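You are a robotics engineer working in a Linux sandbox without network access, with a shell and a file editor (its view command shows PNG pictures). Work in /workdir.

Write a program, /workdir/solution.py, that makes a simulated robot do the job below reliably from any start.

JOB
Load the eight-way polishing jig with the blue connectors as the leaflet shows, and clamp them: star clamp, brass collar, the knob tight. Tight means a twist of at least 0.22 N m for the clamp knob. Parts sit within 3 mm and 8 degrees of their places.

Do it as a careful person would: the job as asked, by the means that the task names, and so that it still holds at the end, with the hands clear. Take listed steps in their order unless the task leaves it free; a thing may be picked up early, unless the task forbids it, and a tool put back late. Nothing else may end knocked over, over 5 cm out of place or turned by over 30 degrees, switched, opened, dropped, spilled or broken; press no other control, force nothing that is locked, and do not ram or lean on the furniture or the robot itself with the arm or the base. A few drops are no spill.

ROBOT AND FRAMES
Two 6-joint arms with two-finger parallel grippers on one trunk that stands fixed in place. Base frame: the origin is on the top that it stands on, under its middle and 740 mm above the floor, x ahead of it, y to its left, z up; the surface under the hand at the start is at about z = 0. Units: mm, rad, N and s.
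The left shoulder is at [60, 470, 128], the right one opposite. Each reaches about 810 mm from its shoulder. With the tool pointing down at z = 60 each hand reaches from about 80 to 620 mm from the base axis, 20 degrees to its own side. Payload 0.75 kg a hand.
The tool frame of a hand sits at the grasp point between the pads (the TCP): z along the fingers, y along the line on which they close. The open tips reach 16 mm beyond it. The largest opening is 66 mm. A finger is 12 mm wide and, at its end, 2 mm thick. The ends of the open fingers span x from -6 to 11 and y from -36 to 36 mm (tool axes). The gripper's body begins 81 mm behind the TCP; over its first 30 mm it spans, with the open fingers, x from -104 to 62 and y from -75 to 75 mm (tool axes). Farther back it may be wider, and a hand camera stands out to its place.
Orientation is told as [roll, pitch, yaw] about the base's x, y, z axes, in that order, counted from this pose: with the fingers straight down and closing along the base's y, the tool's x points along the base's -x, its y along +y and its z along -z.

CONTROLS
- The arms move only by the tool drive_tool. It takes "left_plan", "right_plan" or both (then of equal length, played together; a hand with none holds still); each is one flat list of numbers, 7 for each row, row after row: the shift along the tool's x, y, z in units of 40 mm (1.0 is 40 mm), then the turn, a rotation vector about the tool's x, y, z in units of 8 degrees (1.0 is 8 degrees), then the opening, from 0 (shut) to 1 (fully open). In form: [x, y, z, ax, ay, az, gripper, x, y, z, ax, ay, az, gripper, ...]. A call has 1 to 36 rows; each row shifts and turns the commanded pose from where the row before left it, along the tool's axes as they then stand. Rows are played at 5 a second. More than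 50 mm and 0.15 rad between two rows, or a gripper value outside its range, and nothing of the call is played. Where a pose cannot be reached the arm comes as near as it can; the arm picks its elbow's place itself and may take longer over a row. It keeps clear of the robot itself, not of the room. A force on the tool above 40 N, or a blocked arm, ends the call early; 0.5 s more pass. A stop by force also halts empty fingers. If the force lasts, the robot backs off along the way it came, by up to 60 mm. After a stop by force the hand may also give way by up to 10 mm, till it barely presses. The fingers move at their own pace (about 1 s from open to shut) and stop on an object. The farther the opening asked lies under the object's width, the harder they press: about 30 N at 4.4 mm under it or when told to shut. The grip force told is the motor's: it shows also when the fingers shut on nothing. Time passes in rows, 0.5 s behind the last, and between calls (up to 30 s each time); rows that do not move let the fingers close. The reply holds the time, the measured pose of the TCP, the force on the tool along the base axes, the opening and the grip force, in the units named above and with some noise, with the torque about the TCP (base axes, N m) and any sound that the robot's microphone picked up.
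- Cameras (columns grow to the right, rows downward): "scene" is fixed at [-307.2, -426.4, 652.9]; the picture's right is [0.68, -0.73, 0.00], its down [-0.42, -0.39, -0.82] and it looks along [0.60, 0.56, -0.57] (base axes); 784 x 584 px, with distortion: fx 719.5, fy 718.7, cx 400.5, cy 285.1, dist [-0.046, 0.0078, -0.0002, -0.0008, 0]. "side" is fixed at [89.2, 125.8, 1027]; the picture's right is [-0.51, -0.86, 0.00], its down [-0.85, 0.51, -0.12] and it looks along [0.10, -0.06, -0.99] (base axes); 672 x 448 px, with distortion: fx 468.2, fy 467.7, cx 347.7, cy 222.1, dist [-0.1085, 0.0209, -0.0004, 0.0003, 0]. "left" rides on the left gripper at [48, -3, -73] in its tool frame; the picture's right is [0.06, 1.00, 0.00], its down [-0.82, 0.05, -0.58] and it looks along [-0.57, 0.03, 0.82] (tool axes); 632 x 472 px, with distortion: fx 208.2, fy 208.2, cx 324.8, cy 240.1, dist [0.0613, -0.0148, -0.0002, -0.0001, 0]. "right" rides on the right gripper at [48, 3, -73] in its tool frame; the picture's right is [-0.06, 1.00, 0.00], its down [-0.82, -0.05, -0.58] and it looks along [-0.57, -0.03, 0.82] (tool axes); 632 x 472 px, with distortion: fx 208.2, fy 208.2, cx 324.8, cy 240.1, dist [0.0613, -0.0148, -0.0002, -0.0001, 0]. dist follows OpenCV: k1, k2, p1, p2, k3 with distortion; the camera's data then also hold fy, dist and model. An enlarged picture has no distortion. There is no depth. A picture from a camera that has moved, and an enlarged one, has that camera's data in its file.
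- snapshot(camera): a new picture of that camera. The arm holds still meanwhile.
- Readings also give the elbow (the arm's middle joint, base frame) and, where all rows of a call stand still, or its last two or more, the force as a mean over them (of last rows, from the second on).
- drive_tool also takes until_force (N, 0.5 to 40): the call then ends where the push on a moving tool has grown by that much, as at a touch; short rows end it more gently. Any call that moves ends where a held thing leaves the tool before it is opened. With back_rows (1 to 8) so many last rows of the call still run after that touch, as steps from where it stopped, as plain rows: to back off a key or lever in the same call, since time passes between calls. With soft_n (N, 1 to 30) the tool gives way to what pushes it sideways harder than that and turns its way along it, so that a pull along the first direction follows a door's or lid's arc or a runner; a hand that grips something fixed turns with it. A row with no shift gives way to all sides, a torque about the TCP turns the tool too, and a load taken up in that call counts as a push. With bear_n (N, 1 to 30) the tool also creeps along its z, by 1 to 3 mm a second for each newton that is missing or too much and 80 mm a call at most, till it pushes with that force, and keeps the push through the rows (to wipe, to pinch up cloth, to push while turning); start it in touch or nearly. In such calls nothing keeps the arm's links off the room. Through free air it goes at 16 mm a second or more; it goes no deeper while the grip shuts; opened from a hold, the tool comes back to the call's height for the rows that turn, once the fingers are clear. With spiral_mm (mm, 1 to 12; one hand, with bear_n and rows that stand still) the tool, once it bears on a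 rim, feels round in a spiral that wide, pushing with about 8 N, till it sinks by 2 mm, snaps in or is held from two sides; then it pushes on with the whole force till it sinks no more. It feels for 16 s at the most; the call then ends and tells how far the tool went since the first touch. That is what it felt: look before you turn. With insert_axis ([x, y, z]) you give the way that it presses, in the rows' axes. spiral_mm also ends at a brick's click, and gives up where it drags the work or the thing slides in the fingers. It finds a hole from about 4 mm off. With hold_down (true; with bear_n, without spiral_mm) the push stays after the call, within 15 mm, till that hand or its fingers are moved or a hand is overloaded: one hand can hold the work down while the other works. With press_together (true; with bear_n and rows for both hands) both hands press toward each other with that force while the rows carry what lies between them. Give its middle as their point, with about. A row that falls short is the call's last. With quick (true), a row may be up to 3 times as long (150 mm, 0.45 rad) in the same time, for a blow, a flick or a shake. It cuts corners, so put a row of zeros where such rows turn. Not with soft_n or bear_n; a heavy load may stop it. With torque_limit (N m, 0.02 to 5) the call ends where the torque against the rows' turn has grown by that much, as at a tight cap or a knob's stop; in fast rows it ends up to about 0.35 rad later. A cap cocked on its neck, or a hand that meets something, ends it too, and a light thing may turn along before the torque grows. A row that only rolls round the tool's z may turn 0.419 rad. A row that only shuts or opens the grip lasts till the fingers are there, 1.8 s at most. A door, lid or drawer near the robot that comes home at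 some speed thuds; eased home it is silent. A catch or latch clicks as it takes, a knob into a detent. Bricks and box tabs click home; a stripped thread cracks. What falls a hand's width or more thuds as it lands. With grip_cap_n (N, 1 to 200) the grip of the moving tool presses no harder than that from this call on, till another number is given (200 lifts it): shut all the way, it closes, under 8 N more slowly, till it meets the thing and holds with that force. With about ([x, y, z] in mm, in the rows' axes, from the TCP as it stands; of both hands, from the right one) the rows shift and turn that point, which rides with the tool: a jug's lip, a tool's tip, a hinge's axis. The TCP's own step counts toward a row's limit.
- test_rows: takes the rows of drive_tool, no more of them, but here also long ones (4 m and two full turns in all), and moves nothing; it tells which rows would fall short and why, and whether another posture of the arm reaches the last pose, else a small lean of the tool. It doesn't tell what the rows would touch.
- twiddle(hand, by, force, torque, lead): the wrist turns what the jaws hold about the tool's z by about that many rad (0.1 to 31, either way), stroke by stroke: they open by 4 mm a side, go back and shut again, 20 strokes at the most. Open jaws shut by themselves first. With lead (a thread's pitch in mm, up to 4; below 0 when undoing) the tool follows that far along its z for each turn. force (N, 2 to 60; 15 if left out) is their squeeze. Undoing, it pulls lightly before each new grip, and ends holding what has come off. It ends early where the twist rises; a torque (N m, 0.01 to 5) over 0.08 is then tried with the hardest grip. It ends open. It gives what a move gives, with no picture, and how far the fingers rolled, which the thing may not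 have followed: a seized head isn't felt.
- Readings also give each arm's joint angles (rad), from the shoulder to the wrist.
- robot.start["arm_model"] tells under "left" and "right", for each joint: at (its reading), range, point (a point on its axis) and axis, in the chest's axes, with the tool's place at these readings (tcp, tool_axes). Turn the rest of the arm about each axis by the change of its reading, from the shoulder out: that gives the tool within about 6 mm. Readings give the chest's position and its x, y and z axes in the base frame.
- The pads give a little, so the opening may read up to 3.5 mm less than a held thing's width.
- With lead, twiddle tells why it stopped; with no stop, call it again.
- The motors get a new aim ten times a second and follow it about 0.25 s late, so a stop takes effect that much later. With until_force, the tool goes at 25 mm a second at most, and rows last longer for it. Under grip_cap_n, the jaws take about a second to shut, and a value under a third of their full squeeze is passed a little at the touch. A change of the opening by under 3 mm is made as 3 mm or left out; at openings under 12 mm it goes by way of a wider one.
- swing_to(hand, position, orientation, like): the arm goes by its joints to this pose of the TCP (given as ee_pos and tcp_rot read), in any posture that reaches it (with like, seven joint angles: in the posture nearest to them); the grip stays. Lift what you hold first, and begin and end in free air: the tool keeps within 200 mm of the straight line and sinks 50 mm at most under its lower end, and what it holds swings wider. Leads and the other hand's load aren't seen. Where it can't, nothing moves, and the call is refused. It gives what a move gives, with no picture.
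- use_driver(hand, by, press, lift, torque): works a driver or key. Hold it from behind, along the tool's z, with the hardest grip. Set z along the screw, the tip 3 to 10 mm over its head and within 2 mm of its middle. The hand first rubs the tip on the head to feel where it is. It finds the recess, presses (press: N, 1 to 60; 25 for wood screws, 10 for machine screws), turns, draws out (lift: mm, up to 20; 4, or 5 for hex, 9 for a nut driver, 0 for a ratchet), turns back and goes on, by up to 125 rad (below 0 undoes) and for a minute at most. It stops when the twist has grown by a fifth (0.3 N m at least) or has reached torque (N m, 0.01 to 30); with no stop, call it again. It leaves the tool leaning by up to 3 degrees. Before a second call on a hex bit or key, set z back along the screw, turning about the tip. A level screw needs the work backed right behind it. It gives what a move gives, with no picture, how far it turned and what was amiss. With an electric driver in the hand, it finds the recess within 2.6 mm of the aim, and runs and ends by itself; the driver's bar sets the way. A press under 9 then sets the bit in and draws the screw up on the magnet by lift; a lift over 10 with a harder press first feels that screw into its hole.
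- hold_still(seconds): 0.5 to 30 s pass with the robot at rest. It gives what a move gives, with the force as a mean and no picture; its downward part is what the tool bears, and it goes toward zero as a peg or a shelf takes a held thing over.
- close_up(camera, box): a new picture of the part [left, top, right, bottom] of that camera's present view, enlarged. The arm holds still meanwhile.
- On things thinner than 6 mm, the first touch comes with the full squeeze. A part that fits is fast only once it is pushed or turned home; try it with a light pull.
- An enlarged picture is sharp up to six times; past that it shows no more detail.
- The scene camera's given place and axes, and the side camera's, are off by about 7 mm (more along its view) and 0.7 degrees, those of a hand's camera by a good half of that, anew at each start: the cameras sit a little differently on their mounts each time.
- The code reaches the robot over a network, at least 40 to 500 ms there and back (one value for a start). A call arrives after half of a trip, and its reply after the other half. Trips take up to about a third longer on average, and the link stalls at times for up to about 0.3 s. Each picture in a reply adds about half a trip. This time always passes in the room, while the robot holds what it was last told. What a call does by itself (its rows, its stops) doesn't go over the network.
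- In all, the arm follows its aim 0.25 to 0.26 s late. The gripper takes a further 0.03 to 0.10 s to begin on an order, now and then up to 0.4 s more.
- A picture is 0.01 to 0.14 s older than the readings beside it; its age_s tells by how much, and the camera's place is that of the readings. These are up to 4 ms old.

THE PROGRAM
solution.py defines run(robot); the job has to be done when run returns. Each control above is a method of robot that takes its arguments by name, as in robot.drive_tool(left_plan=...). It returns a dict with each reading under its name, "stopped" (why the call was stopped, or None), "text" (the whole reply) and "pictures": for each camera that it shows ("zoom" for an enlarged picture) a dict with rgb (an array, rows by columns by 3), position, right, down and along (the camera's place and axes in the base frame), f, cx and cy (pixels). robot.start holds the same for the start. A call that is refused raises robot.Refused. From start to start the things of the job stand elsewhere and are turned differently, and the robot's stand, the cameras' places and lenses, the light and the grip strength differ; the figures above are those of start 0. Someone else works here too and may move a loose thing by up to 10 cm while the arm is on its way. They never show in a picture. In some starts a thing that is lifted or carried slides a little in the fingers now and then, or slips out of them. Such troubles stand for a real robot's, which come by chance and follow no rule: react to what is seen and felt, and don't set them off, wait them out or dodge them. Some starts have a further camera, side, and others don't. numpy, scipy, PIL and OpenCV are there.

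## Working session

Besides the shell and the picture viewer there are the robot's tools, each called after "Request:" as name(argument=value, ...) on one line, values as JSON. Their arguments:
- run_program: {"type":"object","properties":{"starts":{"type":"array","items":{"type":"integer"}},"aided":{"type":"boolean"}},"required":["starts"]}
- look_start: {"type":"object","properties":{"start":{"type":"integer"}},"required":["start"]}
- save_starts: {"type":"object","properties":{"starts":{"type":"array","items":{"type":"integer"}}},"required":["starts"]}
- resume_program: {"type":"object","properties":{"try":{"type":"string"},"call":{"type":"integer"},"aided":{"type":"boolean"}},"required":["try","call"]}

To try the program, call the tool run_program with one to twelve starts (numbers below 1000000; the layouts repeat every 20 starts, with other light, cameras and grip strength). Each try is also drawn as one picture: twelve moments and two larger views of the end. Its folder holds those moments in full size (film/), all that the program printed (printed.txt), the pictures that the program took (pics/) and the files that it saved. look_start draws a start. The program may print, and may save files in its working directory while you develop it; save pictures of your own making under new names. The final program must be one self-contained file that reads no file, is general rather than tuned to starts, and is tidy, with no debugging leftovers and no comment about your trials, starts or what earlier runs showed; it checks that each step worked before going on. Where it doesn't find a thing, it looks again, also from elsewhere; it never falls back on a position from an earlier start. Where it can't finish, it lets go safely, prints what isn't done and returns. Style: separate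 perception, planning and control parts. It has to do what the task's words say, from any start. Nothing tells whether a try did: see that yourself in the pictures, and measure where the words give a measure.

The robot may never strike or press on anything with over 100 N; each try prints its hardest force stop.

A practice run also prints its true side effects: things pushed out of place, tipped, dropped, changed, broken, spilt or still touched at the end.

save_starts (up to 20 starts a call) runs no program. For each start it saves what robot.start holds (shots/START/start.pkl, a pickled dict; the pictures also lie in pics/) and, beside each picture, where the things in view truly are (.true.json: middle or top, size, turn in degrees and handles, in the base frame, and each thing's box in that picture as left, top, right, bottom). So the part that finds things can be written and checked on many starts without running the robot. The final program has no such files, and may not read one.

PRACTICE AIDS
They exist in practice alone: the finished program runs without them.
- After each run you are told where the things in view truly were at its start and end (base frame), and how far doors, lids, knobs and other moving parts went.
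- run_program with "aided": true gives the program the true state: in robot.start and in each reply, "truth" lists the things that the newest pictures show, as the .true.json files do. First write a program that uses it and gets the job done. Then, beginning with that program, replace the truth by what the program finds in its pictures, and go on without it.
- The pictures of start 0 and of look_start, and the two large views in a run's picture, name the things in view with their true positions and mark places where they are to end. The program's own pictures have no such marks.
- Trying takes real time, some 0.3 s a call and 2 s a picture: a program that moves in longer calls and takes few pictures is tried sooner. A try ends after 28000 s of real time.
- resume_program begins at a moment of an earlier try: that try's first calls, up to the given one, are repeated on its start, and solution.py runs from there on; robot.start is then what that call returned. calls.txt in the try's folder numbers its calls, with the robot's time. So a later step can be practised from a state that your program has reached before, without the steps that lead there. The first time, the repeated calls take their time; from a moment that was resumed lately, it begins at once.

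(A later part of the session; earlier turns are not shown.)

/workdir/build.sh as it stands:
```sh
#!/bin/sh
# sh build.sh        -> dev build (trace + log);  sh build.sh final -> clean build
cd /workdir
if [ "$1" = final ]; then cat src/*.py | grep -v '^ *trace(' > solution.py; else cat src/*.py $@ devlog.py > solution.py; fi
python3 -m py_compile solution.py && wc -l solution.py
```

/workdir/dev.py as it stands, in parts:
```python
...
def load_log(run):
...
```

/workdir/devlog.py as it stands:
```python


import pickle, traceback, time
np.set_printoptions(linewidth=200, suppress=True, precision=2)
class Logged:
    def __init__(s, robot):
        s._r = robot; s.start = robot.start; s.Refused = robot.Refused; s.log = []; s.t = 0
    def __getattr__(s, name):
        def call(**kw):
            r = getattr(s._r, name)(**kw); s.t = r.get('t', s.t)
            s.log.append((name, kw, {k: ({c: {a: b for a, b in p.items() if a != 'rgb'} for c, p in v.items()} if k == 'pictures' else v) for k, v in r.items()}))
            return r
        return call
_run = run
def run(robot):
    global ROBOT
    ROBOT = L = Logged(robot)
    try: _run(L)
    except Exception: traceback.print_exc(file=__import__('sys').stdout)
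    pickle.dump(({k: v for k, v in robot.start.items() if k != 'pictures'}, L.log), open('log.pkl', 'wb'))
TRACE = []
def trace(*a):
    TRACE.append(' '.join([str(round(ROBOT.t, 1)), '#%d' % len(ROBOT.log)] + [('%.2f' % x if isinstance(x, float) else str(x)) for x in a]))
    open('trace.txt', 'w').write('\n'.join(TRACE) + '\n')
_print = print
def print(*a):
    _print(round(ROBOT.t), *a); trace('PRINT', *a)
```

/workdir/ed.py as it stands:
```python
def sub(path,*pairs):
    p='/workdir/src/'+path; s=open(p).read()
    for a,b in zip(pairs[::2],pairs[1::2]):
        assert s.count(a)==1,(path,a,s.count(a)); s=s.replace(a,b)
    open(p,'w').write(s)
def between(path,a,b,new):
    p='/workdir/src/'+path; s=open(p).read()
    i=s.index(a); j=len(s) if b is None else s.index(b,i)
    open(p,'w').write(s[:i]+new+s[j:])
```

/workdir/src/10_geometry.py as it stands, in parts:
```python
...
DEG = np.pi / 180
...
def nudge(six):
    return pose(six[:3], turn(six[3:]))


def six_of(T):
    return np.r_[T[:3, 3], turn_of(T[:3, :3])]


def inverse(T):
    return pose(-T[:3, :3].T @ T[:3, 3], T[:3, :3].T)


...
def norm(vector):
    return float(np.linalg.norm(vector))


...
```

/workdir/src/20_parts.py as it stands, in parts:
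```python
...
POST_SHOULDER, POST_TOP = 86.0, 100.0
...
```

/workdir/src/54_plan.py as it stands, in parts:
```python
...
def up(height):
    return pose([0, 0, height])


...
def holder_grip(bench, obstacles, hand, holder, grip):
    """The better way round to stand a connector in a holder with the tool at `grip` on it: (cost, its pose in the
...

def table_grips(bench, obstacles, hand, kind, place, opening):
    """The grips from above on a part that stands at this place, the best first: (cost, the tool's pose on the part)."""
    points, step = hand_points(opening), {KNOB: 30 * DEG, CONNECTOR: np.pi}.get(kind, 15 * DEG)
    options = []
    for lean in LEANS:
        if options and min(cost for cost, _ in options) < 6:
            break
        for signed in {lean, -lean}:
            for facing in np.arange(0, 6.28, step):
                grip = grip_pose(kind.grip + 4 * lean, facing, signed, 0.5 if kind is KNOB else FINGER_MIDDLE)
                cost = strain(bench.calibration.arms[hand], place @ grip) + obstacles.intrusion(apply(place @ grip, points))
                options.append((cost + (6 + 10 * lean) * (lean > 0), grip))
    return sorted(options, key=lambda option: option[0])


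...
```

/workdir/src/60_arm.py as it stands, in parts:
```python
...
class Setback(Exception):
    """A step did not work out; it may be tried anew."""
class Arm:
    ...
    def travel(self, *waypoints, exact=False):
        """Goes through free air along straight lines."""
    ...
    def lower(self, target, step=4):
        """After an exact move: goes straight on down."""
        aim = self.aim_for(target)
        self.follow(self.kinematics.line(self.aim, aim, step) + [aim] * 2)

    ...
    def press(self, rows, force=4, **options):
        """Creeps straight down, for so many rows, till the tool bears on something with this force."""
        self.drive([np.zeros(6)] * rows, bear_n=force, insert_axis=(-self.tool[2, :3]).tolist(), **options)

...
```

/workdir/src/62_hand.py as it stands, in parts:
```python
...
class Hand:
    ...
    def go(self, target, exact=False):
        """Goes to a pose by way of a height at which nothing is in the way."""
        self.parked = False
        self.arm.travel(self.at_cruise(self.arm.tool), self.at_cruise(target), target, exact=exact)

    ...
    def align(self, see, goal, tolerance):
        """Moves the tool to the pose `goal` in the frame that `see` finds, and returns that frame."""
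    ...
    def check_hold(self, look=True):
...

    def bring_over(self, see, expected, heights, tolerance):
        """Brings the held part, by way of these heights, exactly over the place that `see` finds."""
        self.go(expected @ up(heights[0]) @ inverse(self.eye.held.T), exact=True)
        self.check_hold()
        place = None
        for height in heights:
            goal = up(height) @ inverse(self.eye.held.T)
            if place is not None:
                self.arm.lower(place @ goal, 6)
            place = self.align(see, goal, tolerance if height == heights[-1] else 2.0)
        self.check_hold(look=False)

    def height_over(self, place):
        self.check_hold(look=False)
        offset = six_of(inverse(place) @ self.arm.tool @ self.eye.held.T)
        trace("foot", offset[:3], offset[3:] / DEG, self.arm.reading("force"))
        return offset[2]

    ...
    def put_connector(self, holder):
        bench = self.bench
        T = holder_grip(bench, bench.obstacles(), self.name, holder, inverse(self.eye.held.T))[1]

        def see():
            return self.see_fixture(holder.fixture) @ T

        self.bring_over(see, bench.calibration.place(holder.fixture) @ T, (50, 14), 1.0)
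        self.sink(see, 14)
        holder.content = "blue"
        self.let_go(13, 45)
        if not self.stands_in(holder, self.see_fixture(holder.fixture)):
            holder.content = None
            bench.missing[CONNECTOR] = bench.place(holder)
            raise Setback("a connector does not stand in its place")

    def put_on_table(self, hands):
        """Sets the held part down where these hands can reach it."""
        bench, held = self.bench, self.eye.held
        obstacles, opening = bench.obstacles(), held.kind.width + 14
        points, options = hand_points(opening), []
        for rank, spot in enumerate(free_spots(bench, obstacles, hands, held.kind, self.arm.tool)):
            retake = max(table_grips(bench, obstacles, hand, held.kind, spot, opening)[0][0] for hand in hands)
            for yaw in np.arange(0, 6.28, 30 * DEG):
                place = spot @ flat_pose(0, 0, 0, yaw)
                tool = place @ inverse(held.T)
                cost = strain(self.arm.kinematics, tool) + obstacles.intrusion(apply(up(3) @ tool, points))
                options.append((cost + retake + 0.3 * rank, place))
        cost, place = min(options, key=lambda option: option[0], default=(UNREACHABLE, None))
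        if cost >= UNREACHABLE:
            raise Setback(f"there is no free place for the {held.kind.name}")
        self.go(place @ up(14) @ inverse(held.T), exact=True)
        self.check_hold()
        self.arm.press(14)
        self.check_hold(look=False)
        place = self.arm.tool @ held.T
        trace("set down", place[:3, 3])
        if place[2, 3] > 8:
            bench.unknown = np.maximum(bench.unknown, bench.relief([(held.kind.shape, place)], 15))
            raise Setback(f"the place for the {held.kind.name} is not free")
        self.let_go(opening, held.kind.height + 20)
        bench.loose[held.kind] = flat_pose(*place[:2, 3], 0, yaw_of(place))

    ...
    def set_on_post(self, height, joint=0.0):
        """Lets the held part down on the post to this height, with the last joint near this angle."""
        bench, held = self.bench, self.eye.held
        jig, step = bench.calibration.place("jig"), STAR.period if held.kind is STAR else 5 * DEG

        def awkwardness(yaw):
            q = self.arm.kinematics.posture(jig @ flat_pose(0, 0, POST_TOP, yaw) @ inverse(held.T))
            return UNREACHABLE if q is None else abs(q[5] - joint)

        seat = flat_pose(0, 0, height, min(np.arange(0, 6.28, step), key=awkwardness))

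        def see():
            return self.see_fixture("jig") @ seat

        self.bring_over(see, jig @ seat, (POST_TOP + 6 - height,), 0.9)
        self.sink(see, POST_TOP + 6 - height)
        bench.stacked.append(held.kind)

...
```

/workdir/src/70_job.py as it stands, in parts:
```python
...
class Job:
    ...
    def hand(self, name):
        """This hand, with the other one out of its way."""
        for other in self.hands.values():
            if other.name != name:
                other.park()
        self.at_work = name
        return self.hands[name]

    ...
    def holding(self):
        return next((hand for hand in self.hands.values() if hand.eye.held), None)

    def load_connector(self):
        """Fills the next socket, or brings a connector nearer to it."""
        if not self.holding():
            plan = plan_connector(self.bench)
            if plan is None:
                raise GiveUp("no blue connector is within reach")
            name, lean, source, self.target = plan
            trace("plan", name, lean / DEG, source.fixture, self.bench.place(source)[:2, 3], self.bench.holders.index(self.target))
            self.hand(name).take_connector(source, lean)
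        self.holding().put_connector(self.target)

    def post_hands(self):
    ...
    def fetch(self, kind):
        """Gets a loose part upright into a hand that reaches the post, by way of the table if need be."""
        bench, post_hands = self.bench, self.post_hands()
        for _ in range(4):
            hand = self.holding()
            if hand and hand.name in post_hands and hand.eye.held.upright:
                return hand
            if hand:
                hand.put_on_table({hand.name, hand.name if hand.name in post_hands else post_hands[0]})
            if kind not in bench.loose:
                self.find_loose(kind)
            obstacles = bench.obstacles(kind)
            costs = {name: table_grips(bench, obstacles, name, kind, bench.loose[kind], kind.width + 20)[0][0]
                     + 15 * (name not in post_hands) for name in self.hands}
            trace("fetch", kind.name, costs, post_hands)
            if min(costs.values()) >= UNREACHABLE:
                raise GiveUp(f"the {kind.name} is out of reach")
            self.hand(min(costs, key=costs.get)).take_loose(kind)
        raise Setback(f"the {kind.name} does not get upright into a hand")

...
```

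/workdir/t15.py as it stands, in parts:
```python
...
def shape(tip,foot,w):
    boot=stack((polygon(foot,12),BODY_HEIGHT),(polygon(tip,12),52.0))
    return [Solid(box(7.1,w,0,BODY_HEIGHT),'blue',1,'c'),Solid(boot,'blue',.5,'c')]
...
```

```bash
cd /workdir; sed -n '474,478p' runs/024_start41/calls.txt | cut -c1-150; cat > solution.py <<'E'
import numpy as np
def run(robot):
    def step(a):
        r = robot.drive_tool(right_plan=[0,0,0,0,0,a/np.radians(8),0]+[0]*21)
        return '%.3f:%.2f' % (r['right_joint angles'][6], r['right_wrist_torque'][2])
    print('back', *[step(-0.02) for _ in range(14)])
    print('fore', *[step(0.02) for _ in range(17)])
    print('back', *[step(-0.02) for _ in range(18)])
E
```

```text
474 757.2 s drive_tool
475 758.4 s drive_tool
476 759.6 s drive_tool
477 760.4 s swing_to
478 761.8 s drive_tool
```

Request:
resume_program(try="024_start41", call=476, aided=true)

```text
start 41: the program ran to its end; ended at 828 s after 49 calls; force stops 0; side effects: pj knob is still touched; picture: runs/025_start41/film.png
truly, at the start (base frame, mm): unpolished connector middle [190.0, 279.0, 36.0], turned -90.0 degrees; unpolished connector middle [190.0, 247.0, 36.0], turned -90.0 degrees; unpolished connector middle [190.0, 183.0, 36.0], turned -90.0 degrees; unpolished connector middle [190.0, 151.0, 36.0], turned -90.0 degrees; unpolished connector middle [190.0, -151.0, 36.0], turned -90.0 degrees; unpolished connector middle [190.0, -215.0, 36.0], turned -90.0 degrees; unpolished connector middle [190.0, -247.0, 36.0], turned -90.0 degrees; unpolished connector middle [190.0, -279.0, 36.0], turned -90.0 degrees; star clamp middle [44.0, 319.0, 17.0], turned 122.0 degrees; brass collar middle [263.0, -235.0, 6.0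], turned -140.0 degrees; clamp knob middle [309.0, -172.0, 10.0], turned -51.0 degrees; eight-way polishing jig middle [255.0, 0.0, 56.0], turned -90.0 degrees; unpolished connector middle [190.0, -183.0, 36.0], turned -90.0 degrees; unpolished connector middle [190.0, 215.0, 36.0], turned -90.0 degrees; leaflet middle [538.0, -72.0, 133.0], turned -96.0 degrees
truly, at the end (base frame, mm): unpolished connector middle [280.0, 26.0, 48.0], turned 136.0 degrees; unpolished connector middle [254.0, 36.0, 48.0], turned -179.0 degrees; unpolished connector middle [229.0, 24.0, 48.0], turned -134.0 degrees; unpolished connector middle [219.0, -1.0, 48.0], turned -88.0 degrees; unpolished connector middle [230.0, -26.0, 48.0], turned -44.0 degrees; unpolished connector middle [291.0, 1.0, 48.0], turned 91.0 degrees; unpolished connector middle [256.0, -36.0, 48.0], turned 1.0 degrees; unpolished connector middle [280.0, -26.0, 48.0], turned 46.0 degrees; star clamp middle [255.0, 0.0, 63.0], turned -179.0 degrees; brass collar middle [255.0, 0.0, 86.0], turned -110.0 degrees; clamp knob middle [255.0, 0.0, 102.0], turned 168.0 degrees; eight-way polishing jig middle [255.0, 0.0, 56.0], turned -88.0 degrees; unpolished connector middle [190.0, -183.0, 36.0], turned -90.0 degrees; unpolished connector middle [190.0, 215.0, 36.0], turned -90.0 degrees; leaflet middle [538.0, -72.0, 133.0], turned -96.0 degrees
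back -1.773:0.21 -1.773:0.06 -1.773:-0.06 -1.787:-0.15 -1.805:-0.12 -1.820:-0.27 -1.840:-0.21 -1.855:-0.24 -1.873:-0.26 -1.890:-0.34 -1.909:-0.34 -1.929:-0.30 -1.951:-0.32 -1.981:-0.25
fore -1.983:-0.07 -1.983:0.13 -1.963:0.16 -1.951:0.23 -1.923:0.22 -1.909:0.18 -1.892:0.25 -1.874:0.28 -1.857:0.27 -1.845:0.27 -1.824:0.29 -1.806:0.33 -1.784:0.36 -1.766:0.32 -1.747:0.32 -1.728:0.40 -1.712:0.37
back -1.707:0.25 -1.707:0.03 -1.710:-0.08 -1.724:-0.19 -1.742:-0.16 -1.763:-0.17 -1.777:-0.27 -1.798:-0.23 -1.817:-0.25 -1.840:-0.28 -1.859:-0.26 -1.874:-0.31 -1.894:-0.28 -1.916:-0.32 -1.936:-0.26 -1.955:-0.29 -1.979:-0.22 -1.998:-0.25
```

```bash
cd /workdir && cat > solution.py <<'E'
import numpy as np
def run(robot):
    def roll(a, n, rest=0, **kw):
        r = robot.drive_tool(right_plan=[0,0,0,0,0,a/n/np.radians(8),0]*n+[0]*7*rest, **kw)
        return r
    q = lambda r: r['right_joint angles'][6]
    r = roll(-0.02, 1, 3)
    for L in (0.1, 0.15, 0.2, 0.25, 0.3):
        r = roll(-2.95 - q(r), 12, 2)
        r = roll(0.1, 3, 3); t0 = r['right_wrist_torque'][2]
        r = roll(1.62, 36, torque_limit=L)
        print(L, 'start %.2f stop at %.3f' % (t0, q(r)), bool(r['stopped']), r['right_wrist_torque'][2], r['right_force'])
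    r = roll(-2.95 - q(r), 12, 2)
    out = []
    for k in range(15):
        r = roll(0.1, 3, 6); out.append('%.2f:%.2f' % (q(r), r['right_wrist_torque'][2]))
    print(*out)
    print(r['text'][-900:])
E
```

```text
(no output)
```

Request:
resume_program(try="024_start41", call=476, aided=true)

```text
start 41: the program ran to its end; ended at 861 s after 32 calls; force stops 0; side effects: pj knob is still touched; picture: runs/026_start41/film.png
truly, at the start (base frame, mm): unpolished connector middle [190.0, 279.0, 36.0], turned -90.0 degrees; unpolished connector middle [190.0, 247.0, 36.0], turned -90.0 degrees; unpolished connector middle [190.0, 183.0, 36.0], turned -90.0 degrees; unpolished connector middle [190.0, 151.0, 36.0], turned -90.0 degrees; unpolished connector middle [190.0, -151.0, 36.0], turned -90.0 degrees; unpolished connector middle [190.0, -215.0, 36.0], turned -90.0 degrees; unpolished connector middle [190.0, -247.0, 36.0], turned -90.0 degrees; unpolished connector middle [190.0, -279.0, 36.0], turned -90.0 degrees; star clamp middle [44.0, 319.0, 17.0], turned 122.0 degrees; brass collar middle [263.0, -235.0, 6.0], turned -140.0 degrees; clamp knob middle [309.0, -172.0, 10.0], turned -51.0 degrees; eight-way polishing jig middle [255.0, 0.0, 56.0], turned -90.0 degrees; unpolished connector middle [190.0, -183.0, 36.0], turned -90.0 degrees; unpolished connector middle [190.0, 215.0, 36.0], turned -90.0 degrees; leaflet middle [538.0, -72.0, 133.0], turned -96.0 degrees
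truly, at the end (base frame, mm): unpolished connector middle [281.0, 25.0, 48.0], turned 133.0 degrees; unpolished connector middle [256.0, 36.0, 48.0], turned 178.0 degrees; unpolished connector middle [230.0, 26.0, 48.0], turned -137.0 degrees; unpolished connector middle [219.0, 1.0, 48.0], turned -92.0 degrees; unpolished connector middle [229.0, -24.0, 48.0], turned -47.0 degrees; unpolished connector middle [291.0, -1.0, 48.0], turned 87.0 degrees; unpolished connector middle [254.0, -36.0, 48.0], turned -2.0 degrees; unpolished connector middle [279.0, -27.0, 48.0], turned 43.0 degrees; star clamp middle [255.0, 0.0, 63.0], turned 178.0 degrees; brass collar middle [255.0, 0.0, 86.0], turned -115.0 degrees; clamp knob middle [255.0, 0.0, 102.0], turned 144.0 degrees; eight-way polishing jig middle [255.0, 0.0, 56.0], turned -92.0 degrees; unpolished connector middle [190.0, -183.0, 36.0], turned -90.0 degrees; unpolished connector middle [190.0, 215.0, 36.0], turned -90.0 degrees; leaflet middle [538.0, -72.0, 133.0], turned -96.0 degrees
0.1 start 0.09 stop at -2.061 True 0.04 [-4.4, -9.3, -3.0]
0.15 start 0.09 stop at -2.032 True -0.11 [-3.6, -7.4, -4.1]
0.2 start 0.10 stop at -2.021 True -0.11 [-3.2, -9.0, -3.7]
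0.25 start 0.04 stop at -1.957 True -0.09 [-3.5, -8.1, -3.2]
0.3 start 0.08 stop at -1.822 True -0.17 [-3.0, -7.9, -4.1]
-2.88:0.09 -2.78:0.08 -2.68:0.10 -2.58:0.08 -2.48:0.13 -2.38:0.07 -2.29:0.07 -2.20:0.19 -2.10:0.17 -2.00:0.25 -1.90:0.33 -1.81:0.37 -1.72:0.46 -1.63:0.54 -1.53:0.60
t: 860.9
left_ee_pos: [256.7, 480.6, 216.7]
left_tcp_rot: [0.004, 0.049, 0.044]
left_force: [0.1, 0.1, -0.5]
left_mean force: [0.0, 0.02, -0.1]
left_wrist_torque: [0.02, -0.01, -0.01]
left_gripper_width: 41.9
left_grip_force: 0.1
left_joint angles: [-0.051, -0.504, 0.0, 2.087, -0.003, 1.611, -0.007]
left_elbow: [-33.1, 465.0, 419.1]
right_ee_pos: [255.2, 1.2, 114.4]
right_tcp_rot: [-0.005, 0.016, 2.719]
right_force: [0.7, -2.2, -0.8]
right_mean force: [0.03, -2.29, -0.48]
right_wrist_torque: [-0.03, -0.04, 0.6]
right_gripper_width: 34.8
right_grip_force: 28.6
right_joint angles: [1.183, 0.567, 0.0, 1.122, -0.017, 1.449, -1.534]
right_elbow: [140.0, -274.0, 349.0]
right joints allow a turn about the tool's z of: [4.538, -1.571]
chest position: [-0.0, -0.0, 128.0]
chest axes: [[1.0, 0.0, 0.0], [0.0, 1.0, 0.0], [0.0, 0.0, 1.0]]
```

```bash
cd /workdir; python3 - <<'E'
from ed import *
between('62_hand.py','    def bring_over(','    def height_over(','''    def bring_over(self, see, expected, high, low, tolerance):
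        """Brings the held part from high up to just over the place that `see` finds, however it slides in the fingers."""
        held = self.eye.held
        self.go(expected @ up(high) @ inverse(held.T), exact=True)
        self.check_hold()
        place = self.align(see, up(high) @ inverse(held.T), 2.0)
        self.arm.lower(place @ up(low) @ inverse(held.T), 6)
        for _ in range(3):
            before = held.T
            self.align(see, up(low) @ inverse(before), tolerance)
            self.check_hold()
            slide = six_of(inverse(before) @ held.T)
            if norm(slide[:2]) < 1.5 * tolerance and norm(slide[3:]) < 4 * DEG:
                held.T = before @ nudge(slide / 2)
                return
        raise Setback(f"the {held.kind.name} keeps sliding in the fingers")

''')
sub('62_hand.py','@ T, (50, 14), 1.0)','@ T, 50, 14, 1.0)',
'(POST_TOP + 6 - height,), 0.9)','POST_TOP + 26 - height, POST_TOP + 6 - height, 0.9)',
'''        self.go(place @ up(14) @ inverse(held.T), exact=True)
        self.check_hold()
        self.arm.press(14)
''','''        self.go(place @ up(35) @ inverse(held.T))
        self.check_hold()
        self.arm.travel(place @ up(14) @ inverse(held.T), exact=True)
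        self.arm.press(14)
''',
'''        T = holder_grip(bench, bench.obstacles(), self.name, holder, inverse(self.eye.held.T))[1]
''','''        cost, T = holder_grip(bench, bench.obstacles(), self.name, holder, inverse(self.eye.held.T))
        trace("put", cost)
''')
sub('70_job.py','''        self.holding().put_connector(self.target)
''','''        hand = self.holding()
        hand.put_connector(destination(self.bench, hand.name, inverse(hand.eye.held.T), self.target))
''')
sub('54_plan.py','''def table_grips(''','''def destination(bench, hand, grip, target):
    """The target, or a free slot if the connector has got too crooked in the fingers to go in there."""
    obstacles = bench.obstacles()
    holders = [target] + [slot for slot in bench.slots if not slot.content]
    return min(holders, key=lambda holder: holder_grip(bench, obstacles, hand, holder, grip)[0] + 60 * (holder is not target))


def table_grips(''')
E
sh build.sh
cat > rep.py <<'E'
"""short report of a batch: events and odd things from the traces"""
import sys,glob,re
for d in sorted(glob.glob(f'runs/{sys.argv[1]}_*'),key=lambda d:int(d.split('start')[1])):
    L=open(d+'/trace.txt').read().split('\n'); print('==',d, 'aligns',sum(' align' in l for l in L),'feet',sum(' foot' in l for l in L))
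    for l in L:
        v=[float(x) for x in re.findall(r'-?\d+\.\d*',l)]
        odd=('PRINT' in l and 'Done' not in l) or 'SHORT' in l
        if ' held ' in l: odd=v[1]<.42 or max(map(abs,v[-6:-3]))>4 or max(map(abs,v[-3:]))>.13
        if ' stands ' in l: odd=v[1]<.45
        if ' sits ' in l: odd=v[1]<.6 or abs(v[4])>2.7
        if ' loose ' in l: odd=v[1]<.62
        if ' sight ' in l: odd=v[1]<.5
        if ' put ' in l: odd=v[1]>30
        if ' around ' in l: odd=max(map(abs,v[1:]))>3.2
        if 'first stroke' in l: odd='None' not in l
        if odd: print('  ',l[:150])
E
```

```text
1834 solution.py
```

Request:
run_program(starts=[72,71,68,77,63,69], aided=true)

```text
start 72: the program ran to its end; ended at 768 s after 478 calls; force stops 0; side effects: none; picture: runs/027_start72/film.png
truly, at the start (base frame, mm): unpolished connector middle [190.0, 279.0, 36.0], turned -90.0 degrees; unpolished connector middle [190.0, 247.0, 36.0], turned -90.0 degrees; unpolished connector middle [190.0, 183.0, 36.0], turned -90.0 degrees; unpolished connector middle [190.0, 151.0, 36.0], turned -90.0 degrees; unpolished connector middle [190.0, -151.0, 36.0], turned -90.0 degrees; unpolished connector middle [190.0, -215.0, 36.0], turned -90.0 degrees; unpolished connector middle [190.0, -247.0, 36.0], turned -90.0 degrees; unpolished connector middle [190.0, -279.0, 36.0], turned -90.0 degrees; star clamp middle [310.0, 268.0, 17.0], turned 127.0 degrees; brass collar middle [137.0, 67.0, 6.0], turned 46.0 degrees; clamp knob middle [119.0, -346.0, 10.0], turned 179.0 degrees; eight-way polishing jig middle [255.0, 0.0, 56.0], turned -90.0 degrees; leaflet middle [503.0, -40.0, 133.0], turned -86.0 degrees; unpolished connector middle [190.0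, 215.0, 36.0], turned -90.0 degrees; unpolished connector middle [190.0, -183.0, 36.0], turned -90.0 degrees
truly, at the end (base frame, mm): unpolished connector middle [281.0, 25.0, 48.0], turned 133.0 degrees; unpolished connector middle [219.0, 1.0, 48.0], turned -92.0 degrees; unpolished connector middle [256.0, 36.0, 48.0], turned 179.0 degrees; unpolished connector middle [230.0, 26.0, 48.0], turned -137.0 degrees; unpolished connector middle [229.0, -25.0, 48.0], turned -46.0 degrees; unpolished connector middle [254.0, -36.0, 48.0], turned -2.0 degrees; unpolished connector middle [279.0, -26.0, 48.0], turned 43.0 degrees; unpolished connector middle [291.0, -1.0, 48.0], turned -92.0 degrees; star clamp middle [255.0, 0.0, 63.0], turned 88.0 degrees; brass collar middle [255.0, 0.0, 86.0], turned -53.0 degrees; clamp knob middle [255.0, 0.0, 102.0], turned 60.0 degrees; brass thumb nut middle [255.0, -600.0, 53.0], turned -90.0 degrees; scrap tray middle [260.0, -460.0, 18.0], turned -90.0 degrees; guide pulley middle [255.0, -642.0, 23.0], turned -90.0 degrees; bridge bar middle [255.0, -700.0, 41.0], turned -90.0 degrees; capstan roller middle [255.0, -700.0, 23.0], turned -90.0 degrees
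758 The knob took a twist of 0.40 N m.
758 Done: eight connectors loaded; star clamp, collar and knob on; the knob tight.

start 71: the program ran to its end; ended at 775 s after 500 calls; force stops 0; side effects: none; picture: runs/027_start71/film.png
truly, at the start (base frame, mm): unpolished connector middle [240.0, 279.0, 36.0], turned -90.0 degrees; unpolished connector middle [240.0, 247.0, 36.0], turned -90.0 degrees; unpolished connector middle [240.0, 183.0, 36.0], turned -90.0 degrees; unpolished connector middle [240.0, 151.0, 36.0], turned -90.0 degrees; unpolished connector middle [240.0, -151.0, 36.0], turned -90.0 degrees; unpolished connector middle [240.0, -215.0, 36.0], turned -90.0 degrees; unpolished connector middle [240.0, -247.0, 36.0], turned -90.0 degrees; unpolished connector middle [240.0, -279.0, 36.0], turned -90.0 degrees; star clamp middle [128.0, 235.0, 17.0], turned 54.0 degrees; brass collar middle [418.0, 23.0, 6.0], turned -42.0 degrees; clamp knob middle [353.0, 107.0, 10.0], turned -43.0 degrees; eight-way polishing jig middle [305.0, 0.0, 56.0], turned -90.0 degrees; unpolished connector middle [240.0, -183.0, 36.0], turned -90.0 degrees; unpolished connector middle [240.0, 215.0, 36.0], turned -90.0 degrees; leaflet middle [595.0, 8.0, 133.0], turned -100.0 degrees; scrap tray middle [310.0, -460.0, 18.0], turned -90.0 degrees
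truly, at the end (base frame, mm): unpolished connector middle [341.0, -1.0, 48.0], turned 87.0 degrees; unpolished connector middle [331.0, 24.0, 48.0], turned 133.0 degrees; unpolished connector middle [308.0, 36.0, 48.0], turned 178.0 degrees; unpolished connector middle [281.0, 26.0, 48.0], turned -137.0 degrees; unpolished connector middle [303.0, -36.0, 48.0], turned -3.0 degrees; unpolished connector middle [269.0, 1.0, 48.0], turned 88.0 degrees; unpolished connector middle [278.0, -24.0, 48.0], turned -48.0 degrees; unpolished connector middle [329.0, -27.0, 48.0], turned 43.0 degrees; star clamp middle [305.0, 0.0, 63.0], turned 87.0 degrees; brass collar middle [305.0, 0.0, 86.0], turned 19.0 degrees; clamp knob middle [305.0, 0.0, 102.0], turned 170.0 degrees; brass thumb nut middle [305.0, -600.0, 53.0], turned -90.0 degrees; scrap tray middle [310.0, -460.0, 18.0], turned -90.0 degrees; guide pulley middle [305.0, -642.0, 23.0], turned -90.0 degrees; bridge bar middle [305.0, -700.0, 41.0], turned -90.0 degrees; capstan roller middle [305.0, -700.0, 23.0], turned -90.0 degrees
766 The knob took a twist of 0.34 N m.
766 Done: eight connectors loaded; star clamp, collar and knob on; the knob tight.

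start 68: the program ran to its end; ended at 754 s after 483 calls; force stops 0; side effects: none; picture: runs/027_start68/film.png
truly, at the start (base frame, mm): unpolished connector middle [240.0, 329.0, 36.0], turned -90.0 degrees; unpolished connector middle [240.0, 297.0, 36.0], turned -90.0 degrees; unpolished connector middle [240.0, 233.0, 36.0], turned -90.0 degrees; unpolished connector middle [240.0, 201.0, 36.0], turned -90.0 degrees; unpolished connector middle [240.0, -101.0, 36.0], turned -90.0 degrees; unpolished connector middle [240.0, -165.0, 36.0], turned -90.0 degrees; unpolished connector middle [240.0, -197.0, 36.0], turned -90.0 degrees; unpolished connector middle [240.0, -229.0, 36.0], turned -90.0 degrees; star clamp middle [118.0, 237.0, 17.0], turned -164.0 degrees; brass collar middle [330.0, -211.0, 6.0], turned 138.0 degrees; clamp knob middle [166.0, 80.0, 10.0], turned 171.0 degrees; eight-way polishing jig middle [305.0, 50.0, 56.0], turned -90.0 degrees; unpolished connector middle [240.0, -133.0, 36.0], turned -90.0 degrees; leaflet middle [577.0, 12.0, 133.0], turned -102.0 degrees; unpolished connector middle [240.0, 265.0, 36.0], turned -90.0 degrees; scrap tray middle [310.0, -410.0, 18.0], turned -90.0 degrees
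truly, at the end (base frame, mm): unpolished connector middle [341.0, 49.0, 48.0], turned 88.0 degrees; unpolished connector middle [331.0, 75.0, 48.0], turned 133.0 degrees; unpolished connector middle [306.0, 86.0, 48.0], turned 178.0 degrees; unpolished connector middle [280.0, 76.0, 48.0], turned -137.0 degrees; unpolished connector middle [269.0, 51.0, 48.0], turned -92.0 degrees; unpolished connector middle [330.0, 24.0, 48.0], turned 43.0 degrees; unpolished connector middle [279.0, 26.0, 48.0], turned -46.0 degrees; unpolished connector middle [304.0, 14.0, 48.0], turned -2.0 degrees; star clamp middle [305.0, 50.0, 63.0], turned -137.0 degrees; brass collar middle [305.0, 50.0, 86.0], turned -150.0 degrees; clamp knob middle [305.0, 50.0, 102.0], turned -7.0 degrees; brass thumb nut middle [305.0, -550.0, 53.0], turned -90.0 degrees; scrap tray middle [310.0, -410.0, 18.0], turned -90.0 degrees; guide pulley middle [305.0, -592.0, 23.0], turned -90.0 degrees; bridge bar middle [305.0, -650.0, 41.0], turned -90.0 degrees; capstan roller middle [305.0, -650.0, 23.0], turned -90.0 degrees
744 The knob took a twist of 0.35 N m.
744 Done: eight connectors loaded; star clamp, collar and knob on; the knob tight.

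start 77: the program ran to its end; ended at 794 s after 494 calls; force stops 0; side effects: none; picture: runs/027_start77/film.png
truly, at the start (base frame, mm): unpolished connector middle [240.0, 329.0, 36.0], turned -90.0 degrees; unpolished connector middle [240.0, 297.0, 36.0], turned -90.0 degrees; unpolished connector middle [240.0, 233.0, 36.0], turned -90.0 degrees; unpolished connector middle [240.0, 201.0, 36.0], turned -90.0 degrees; unpolished connector middle [240.0, -101.0, 36.0], turned -90.0 degrees; unpolished connector middle [240.0, -165.0, 36.0], turned -90.0 degrees; unpolished connector middle [240.0, -197.0, 36.0], turned -90.0 degrees; unpolished connector middle [240.0, -229.0, 36.0], turned -90.0 degrees; star clamp middle [153.0, 35.0, 17.0], turned -67.0 degrees; brass collar middle [346.0, -59.0, 6.0], turned -70.0 degrees; clamp knob middle [402.0, 23.0, 10.0], turned -63.0 degrees; unpolished connector middle [240.0, -133.0, 36.0], turned -90.0 degrees; eight-way polishing jig middle [305.0, 50.0, 56.0], turned -90.0 degrees; unpolished connector middle [240.0, 265.0, 36.0], turned -90.0 degrees; leaflet middle [568.0, 158.0, 133.0], turned -93.0 degrees; scrap tray middle [310.0, -410.0, 18.0], turned -90.0 degrees
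truly, at the end (base frame, mm): unpolished connector middle [341.0, 49.0, 48.0], turned -92.0 degrees; unpolished connector middle [331.0, 75.0, 48.0], turned 133.0 degrees; unpolished connector middle [306.0, 86.0, 48.0], turned 179.0 degrees; unpolished connector middle [280.0, 76.0, 48.0], turned -137.0 degrees; unpolished connector middle [269.0, 51.0, 48.0], turned -92.0 degrees; unpolished connector middle [329.0, 24.0, 48.0], turned 43.0 degrees; unpolished connector middle [279.0, 25.0, 48.0], turned -47.0 degrees; unpolished connector middle [304.0, 14.0, 48.0], turned -2.0 degrees; star clamp middle [305.0, 50.0, 63.0], turned -46.0 degrees; brass collar middle [305.0, 50.0, 86.0], turned -154.0 degrees; clamp knob middle [305.0, 50.0, 102.0], turned -130.0 degrees; brass thumb nut middle [305.0, -550.0, 53.0], turned -90.0 degrees; scrap tray middle [310.0, -410.0, 18.0], turned -90.0 degrees; guide pulley middle [305.0, -592.0, 23.0], turned -90.0 degrees; bridge bar middle [305.0, -650.0, 41.0], turned -90.0 degrees; capstan roller middle [305.0, -650.0, 23.0], turned -90.0 degrees
536 Setback: the brass collar is no longer where it was
784 The knob took a twist of 0.31 N m.
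784 Done: eight connectors loaded; star clamp, collar and knob on; the knob tight.

start 63: the program ran to its end; ended at 831 s after 511 calls; force stops 0; side effects: none; picture: runs/027_start63/film.png
truly, at the start (base frame, mm): unpolished connector middle [190.0, 379.0, 36.0], turned -90.0 degrees; unpolished connector middle [190.0, 347.0, 36.0], turned -90.0 degrees; unpolished connector middle [190.0, 283.0, 36.0], turned -90.0 degrees; unpolished connector middle [190.0, 251.0, 36.0], turned -90.0 degrees; unpolished connector middle [190.0, -51.0, 36.0], turned -90.0 degrees; unpolished connector middle [190.0, -115.0, 36.0], turned -90.0 degrees; unpolished connector middle [190.0, -147.0, 36.0], turned -90.0 degrees; unpolished connector middle [190.0, -179.0, 36.0], turned -90.0 degrees; star clamp middle [315.0, 236.0, 17.0], turned -152.0 degrees; brass collar middle [63.0, -189.0, 6.0], turned -80.0 degrees; clamp knob middle [347.0, -131.0, 10.0], turned 103.0 degrees; brass thumb nut middle [255.0, -500.0, 53.0], turned -90.0 degrees; leaflet middle [519.0, -600.0, 133.0], turned -90.0 degrees; guide pulley middle [255.0, -542.0, 23.0], turned -90.0 degrees; bridge bar middle [255.0, -600.0, 41.0], turned -90.0 degrees; scrap tray middle [260.0, -360.0, 18.0], turned -90.0 degrees
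truly, at the end (base frame, mm): unpolished connector middle [291.0, 99.0, 48.0], turned -92.0 degrees; unpolished connector middle [256.0, 136.0, 48.0], turned -1.0 degrees; unpolished connector middle [230.0, 126.0, 48.0], turned -136.0 degrees; unpolished connector middle [219.0, 101.0, 48.0], turned -92.0 degrees; unpolished connector middle [229.0, 76.0, 48.0], turned -46.0 degrees; unpolished connector middle [254.0, 64.0, 48.0], turned -1.0 degrees; unpolished connector middle [279.0, 74.0, 48.0], turned 44.0 degrees; star clamp middle [255.0, 100.0, 63.0], turned 179.0 degrees; brass collar middle [255.0, 100.0, 86.0], turned -34.0 degrees; clamp knob middle [255.0, 100.0, 102.0], turned -100.0 degrees; brass thumb nut middle [255.0, -500.0, 53.0], turned -90.0 degrees; guide pulley middle [255.0, -542.0, 23.0], turned -90.0 degrees; bridge bar middle [255.0, -600.0, 41.0], turned -90.0 degrees; capstan roller middle [255.0, -600.0, 23.0], turned -90.0 degrees; guide head plate middle [255.0, -600.0, 27.0], turned -90.0 degrees; scrap tray middle [260.0, -360.0, 18.0], turned -90.0 degrees
822 The knob took a twist of 0.38 N m.
822 Done: eight connectors loaded; star clamp, collar and knob on; the knob tight.

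start 69: the program ran to its end; ended at 878 s after 444 calls; force stops 0; side effects: none; picture: runs/027_start69/film.png
truly, at the start (base frame, mm): unpolished connector middle [240.0, 429.0, 36.0], turned -90.0 degrees; unpolished connector middle [240.0, 397.0, 36.0], turned -90.0 degrees; unpolished connector middle [240.0, 333.0, 36.0], turned -90.0 degrees; unpolished connector middle [240.0, 301.0, 36.0], turned -90.0 degrees; unpolished connector middle [240.0, -1.0, 36.0], turned -90.0 degrees; unpolished connector middle [240.0, -65.0, 36.0], turned -90.0 degrees; unpolished connector middle [240.0, -97.0, 36.0], turned -90.0 degrees; unpolished connector middle [240.0, -129.0, 36.0], turned -90.0 degrees; star clamp middle [342.0, 455.0, 17.0], turned -9.0 degrees; brass collar middle [151.0, 133.0, 6.0], turned 10.0 degrees; clamp knob middle [113.0, 16.0, 10.0], turned -23.0 degrees; brass thumb nut middle [305.0, -450.0, 53.0], turned -90.0 degrees; bridge bar middle [305.0, -550.0, 41.0], turned -90.0 degrees; guide pulley middle [305.0, -492.0, 23.0], turned -90.0 degrees; capstan roller middle [305.0, -550.0, 23.0], turned -90.0 degrees; leaflet middle [569.0, -550.0, 133.0], turned -90.0 degrees
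truly, at the end (base frame, mm): unpolished connector middle [330.0, 124.0, 48.0], turned -137.0 degrees; unpolished connector middle [306.0, 186.0, 48.0], turned -2.0 degrees; unpolished connector middle [331.0, 175.0, 48.0], turned 133.0 degrees; unpolished connector middle [280.0, 176.0, 48.0], turned -137.0 degrees; unpolished connector middle [269.0, 151.0, 48.0], turned -92.0 degrees; unpolished connector middle [341.0, 149.0, 48.0], turned 88.0 degrees; unpolished connector middle [279.0, 125.0, 48.0], turned -47.0 degrees; unpolished connector middle [304.0, 114.0, 48.0], turned -2.0 degrees; star clamp middle [305.0, 150.0, 63.0], turned -47.0 degrees; brass collar middle [304.0, 150.0, 86.0], turned 32.0 degrees; clamp knob middle [305.0, 150.0, 102.0], turned 144.0 degrees; brass thumb nut middle [305.0, -450.0, 53.0], turned -90.0 degrees; bridge bar middle [305.0, -550.0, 41.0], turned -90.0 degrees; guide pulley middle [305.0, -492.0, 23.0], turned -90.0 degrees; capstan roller middle [305.0, -550.0, 23.0], turned -90.0 degrees; unpolished connector middle [240.0, 365.0, 36.0], turned -90.0 degrees
867 The knob took a twist of 0.35 N m.
867 Done: eight connectors loaded; star clamp, collar and knob on; the knob tight.
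```

```bash
cd /workdir; python3 rep.py 027; grep -n ' stands ' runs/027_start72/trace.txt | tail -2; python3 - <<'E'
from dev import *
start,log=load_log('027_start72')
import re
ns=[int(l.split('#')[1].split()[0]) for l in open('runs/027_start72/trace.txt') if ' stands ' in l]
ims=[log[n-1][2]['pictures']['zoom']['rgb'][:,:,::-1] for n in (ns[3],ns[-1])]
cv2.imwrite('/tmp/m.png',np.hstack([(255*(i/255)**.7).astype(np.uint8) for i in ims]))
E
ls *.png /tmp/*.png | head -30
```

```text
== runs/027_start63 aligns 81 feet 17
   35.8 #20 sight jig 0.00 0 [0. 0. 0.]
   822.0 #508 PRINT The knob took a twist of 0.38 N m.
== runs/027_start68 aligns 78 feet 22
   743.9 #480 PRINT The knob took a twist of 0.35 N m.
== runs/027_start69 aligns 68 feet 15
   866.9 #441 PRINT The knob took a twist of 0.35 N m.
== runs/027_start71 aligns 88 feet 15
   495.0 #328 loose brass collar False 0.54 25 [420.38  23.11  -1.16  -0.    -0.     0.03]
   497.2 #330 loose brass collar False 0.57 26 [420.01  23.18  -1.25  -0.    -0.     0.05]
   499.5 #332 loose brass collar False 0.54 25 [419.81  23.48  -1.52   0.     0.     0.07]
   501.7 #334 loose brass collar False 0.54 25 [420.38  22.9   -1.65  -0.    -0.     0.09]
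   504.0 #336 loose brass collar False 0.52 24 [420.26  23.46  -1.84   0.    -0.     0.09]
   586.3 #396 loose clamp knob False 0.59 42 [354.82 109.15   2.47   0.    -0.     1.87]
   765.5 #497 PRINT The knob took a twist of 0.34 N m.
== runs/027_start72 aligns 77 feet 20
   34.2 #20 sight jig 0.00 0 [0. 0. 0.]
   34.2 #20 sight jig 0.00 0 [0. 0. 0.]
   758.1 #475 PRINT The knob took a twist of 0.40 N m.
== runs/027_start77 aligns 78 feet 20
   33.5 #21 sight jig 0.44 28 [19.42 27.91 -8.82]
   536.4 #356 loose brass collar False 0.00 0 [165.87 -28.55   0.13   0.    -0.     2.64]
   536.4 #356 PRINT Setback: the brass collar is no longer where it was
   614.8 #401 loose clamp knob False 0.59 41 [409.76  18.8    3.36   0.     0.     0.44]
   619.9 #405 loose clamp knob False 0.51 39 [410.28  19.63   1.99   0.    -0.     0.45]
   784.1 #491 PRINT The knob took a twist of 0.31 N m.
226:428.6 #274 stands 0.73 35 [-0.75 -0.21  0.09] [0.24 0.66 0.17] blue
245:461.5 #297 stands 0.69 40 [ 0.08 -0.11  0.11] [ 0.23 -0.05 -0.01] blue
/tmp/m.png
/tmp/o0.png
/tmp/o171.png
/tmp/o173.pngls: cannot access '*.png': No such file or directory
```

View /tmp/m.png

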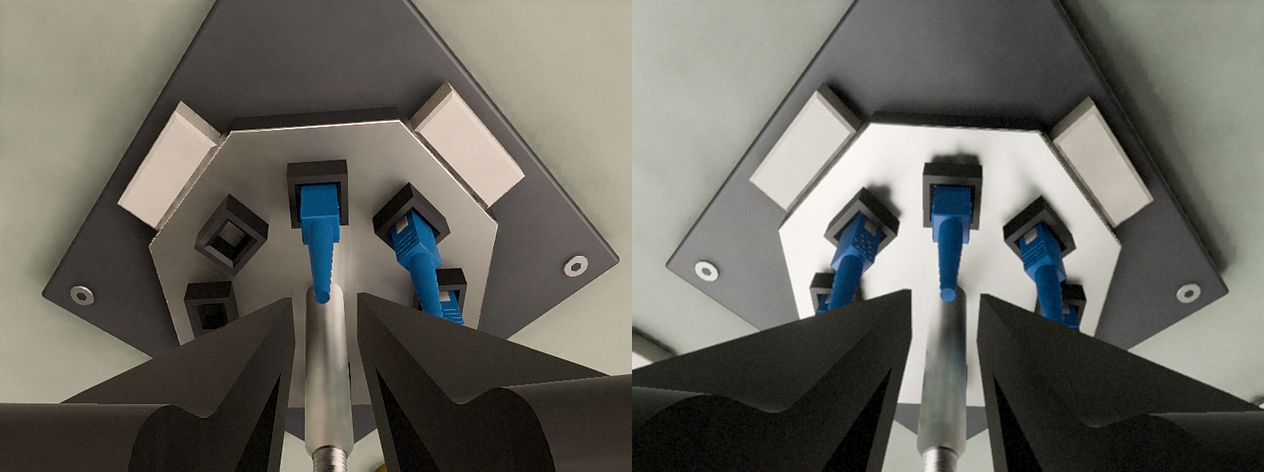

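```bash
cd /workdir && for r in runs/00[1-7]_*; do echo $r $(ls $r/pics 2>/dev/null | grep -c zoom); done; ls runs/001_start0/pics | head -30
```

```text
runs/002_start4 18
runs/003_start0 6
runs/004_start0 24
runs/005_start0 0
runs/006_start0 0
runs/007_start0 0ls: cannot access 'runs/001_start0/pics': No such file or directory
```

```bash
cd /workdir && python3 - <<'E'
import glob,cv2,numpy as np
fs=sorted(glob.glob('runs/004_start0/pics/*zoom*.png'))+sorted(glob.glob('runs/003_start0/pics/*zoom*.png'))
ims=[]
for f in fs:
    im=cv2.resize(cv2.imread(f),(240,180)); cv2.putText(im,f.split('/')[1][:3]+f.split('/')[-1][:3],(2,14),0,.5,(0,255,255),1); ims.append(im)
cv2.imwrite('/tmp/m.png',np.vstack([np.hstack(ims[i:i+6]) for i in range(0,30,6)]))
E
```

```text
Traceback (most recent call last):
  File "<stdin>", line 6, in <module>
ValueError: need at least one array to concatenate
```

View /tmp/m.png

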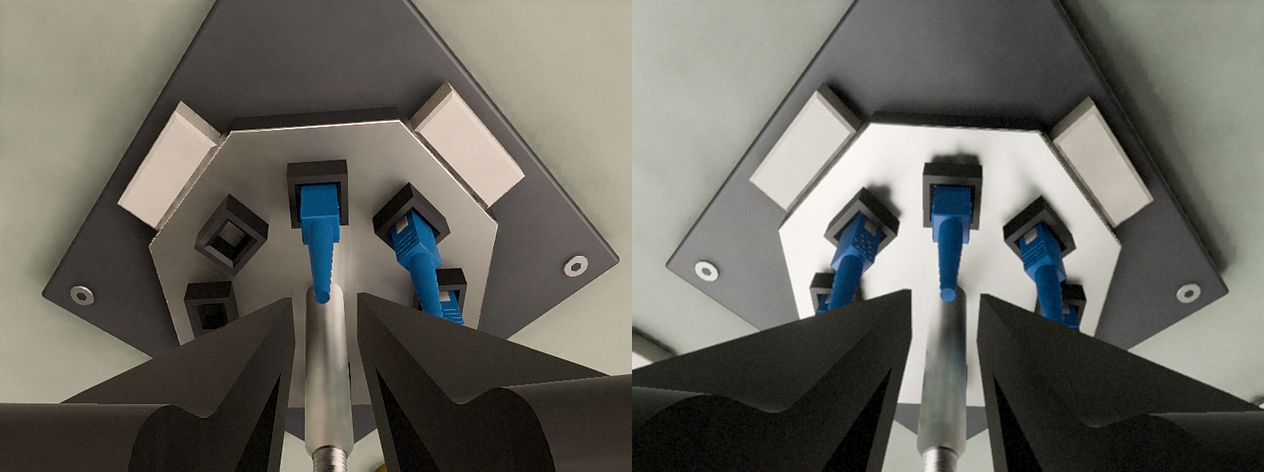

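```bash
cd /workdir && python3 - <<'E'
import glob,cv2,numpy as np
fs=sorted(glob.glob('runs/00[234]_*/pics/*zoom*.png'))
ims=[]
for f in fs:
    im=cv2.resize(cv2.imread(f),(240,180)); cv2.putText(im,f.split('/')[1][:3]+'/'+f.split('/')[-1][:3],(2,14),0,.5,(0,255,255),1); ims.append(im)
ims+=[ims[0]*0]*(-len(ims)%6)
cv2.imwrite('/tmp/m.png',np.vstack([np.hstack(ims[i:i+6]) for i in range(0,len(ims),6)])); print(len(fs))
E
```

```text
24
```

View /tmp/m.png

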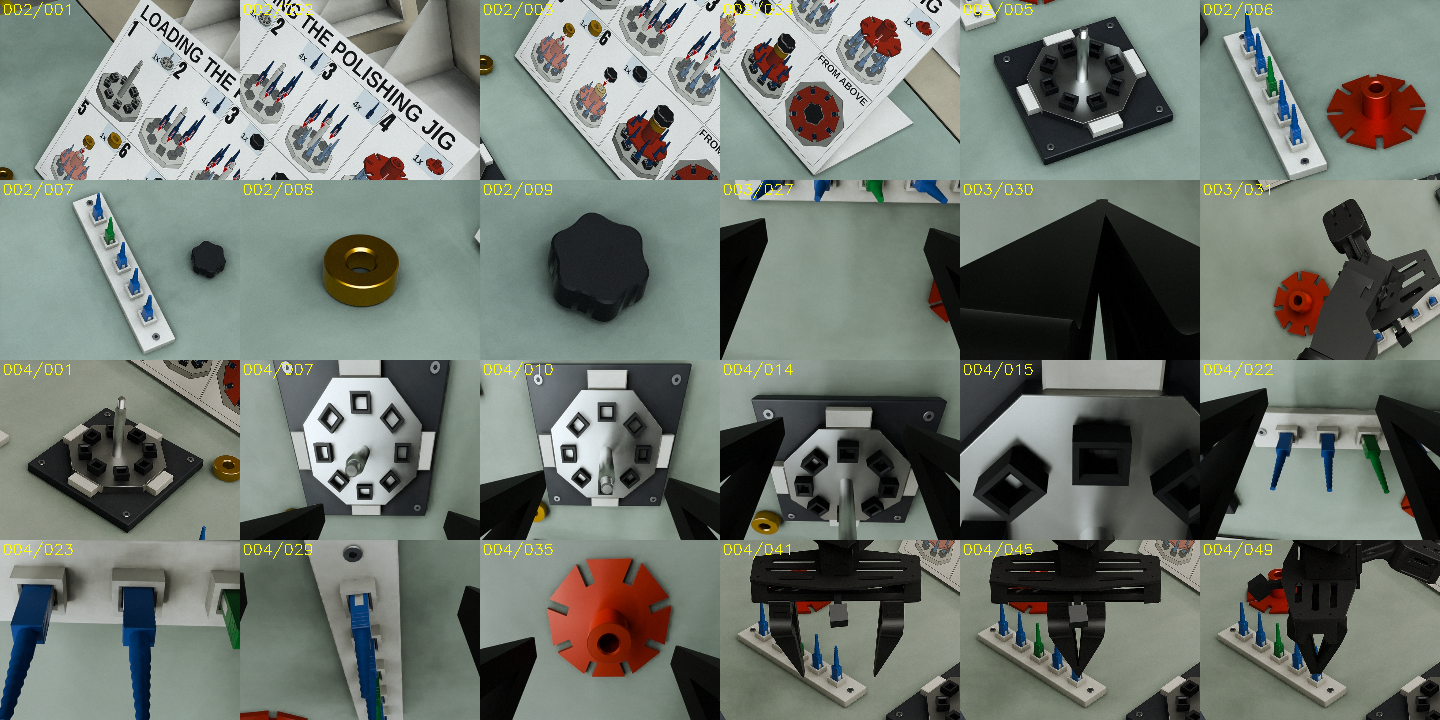

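```bash
cd /workdir && python3 - <<'E'
import glob,cv2,numpy as np
def L(p,crop=None,h=560):
    im=cv2.imread(glob.glob(p)[0])
    if crop: H,W=im.shape[:2]; im=im[int(crop[1]*H):int(crop[3]*H),int(crop[0]*W):int(crop[2]*W)]
    im=cv2.resize(im,None,fx=h/im.shape[0],fy=h/im.shape[0],interpolation=cv2.INTER_CUBIC)[:h]
    return (255*(im/255)**.75).astype(np.uint8)
ims=[L('runs/004_start0/pics/029*zoom*.png',(.35,.2,.65,.8)),L('runs/004_start0/pics/023*zoom*.png',(.42,.05,.78,.75)),L('runs/002_start4/pics/002*zoom*.png',(0,.2,.55,.95))]
cv2.imwrite('/tmp/m.png',np.hstack(ims))
E
```

```text
(no output)
```

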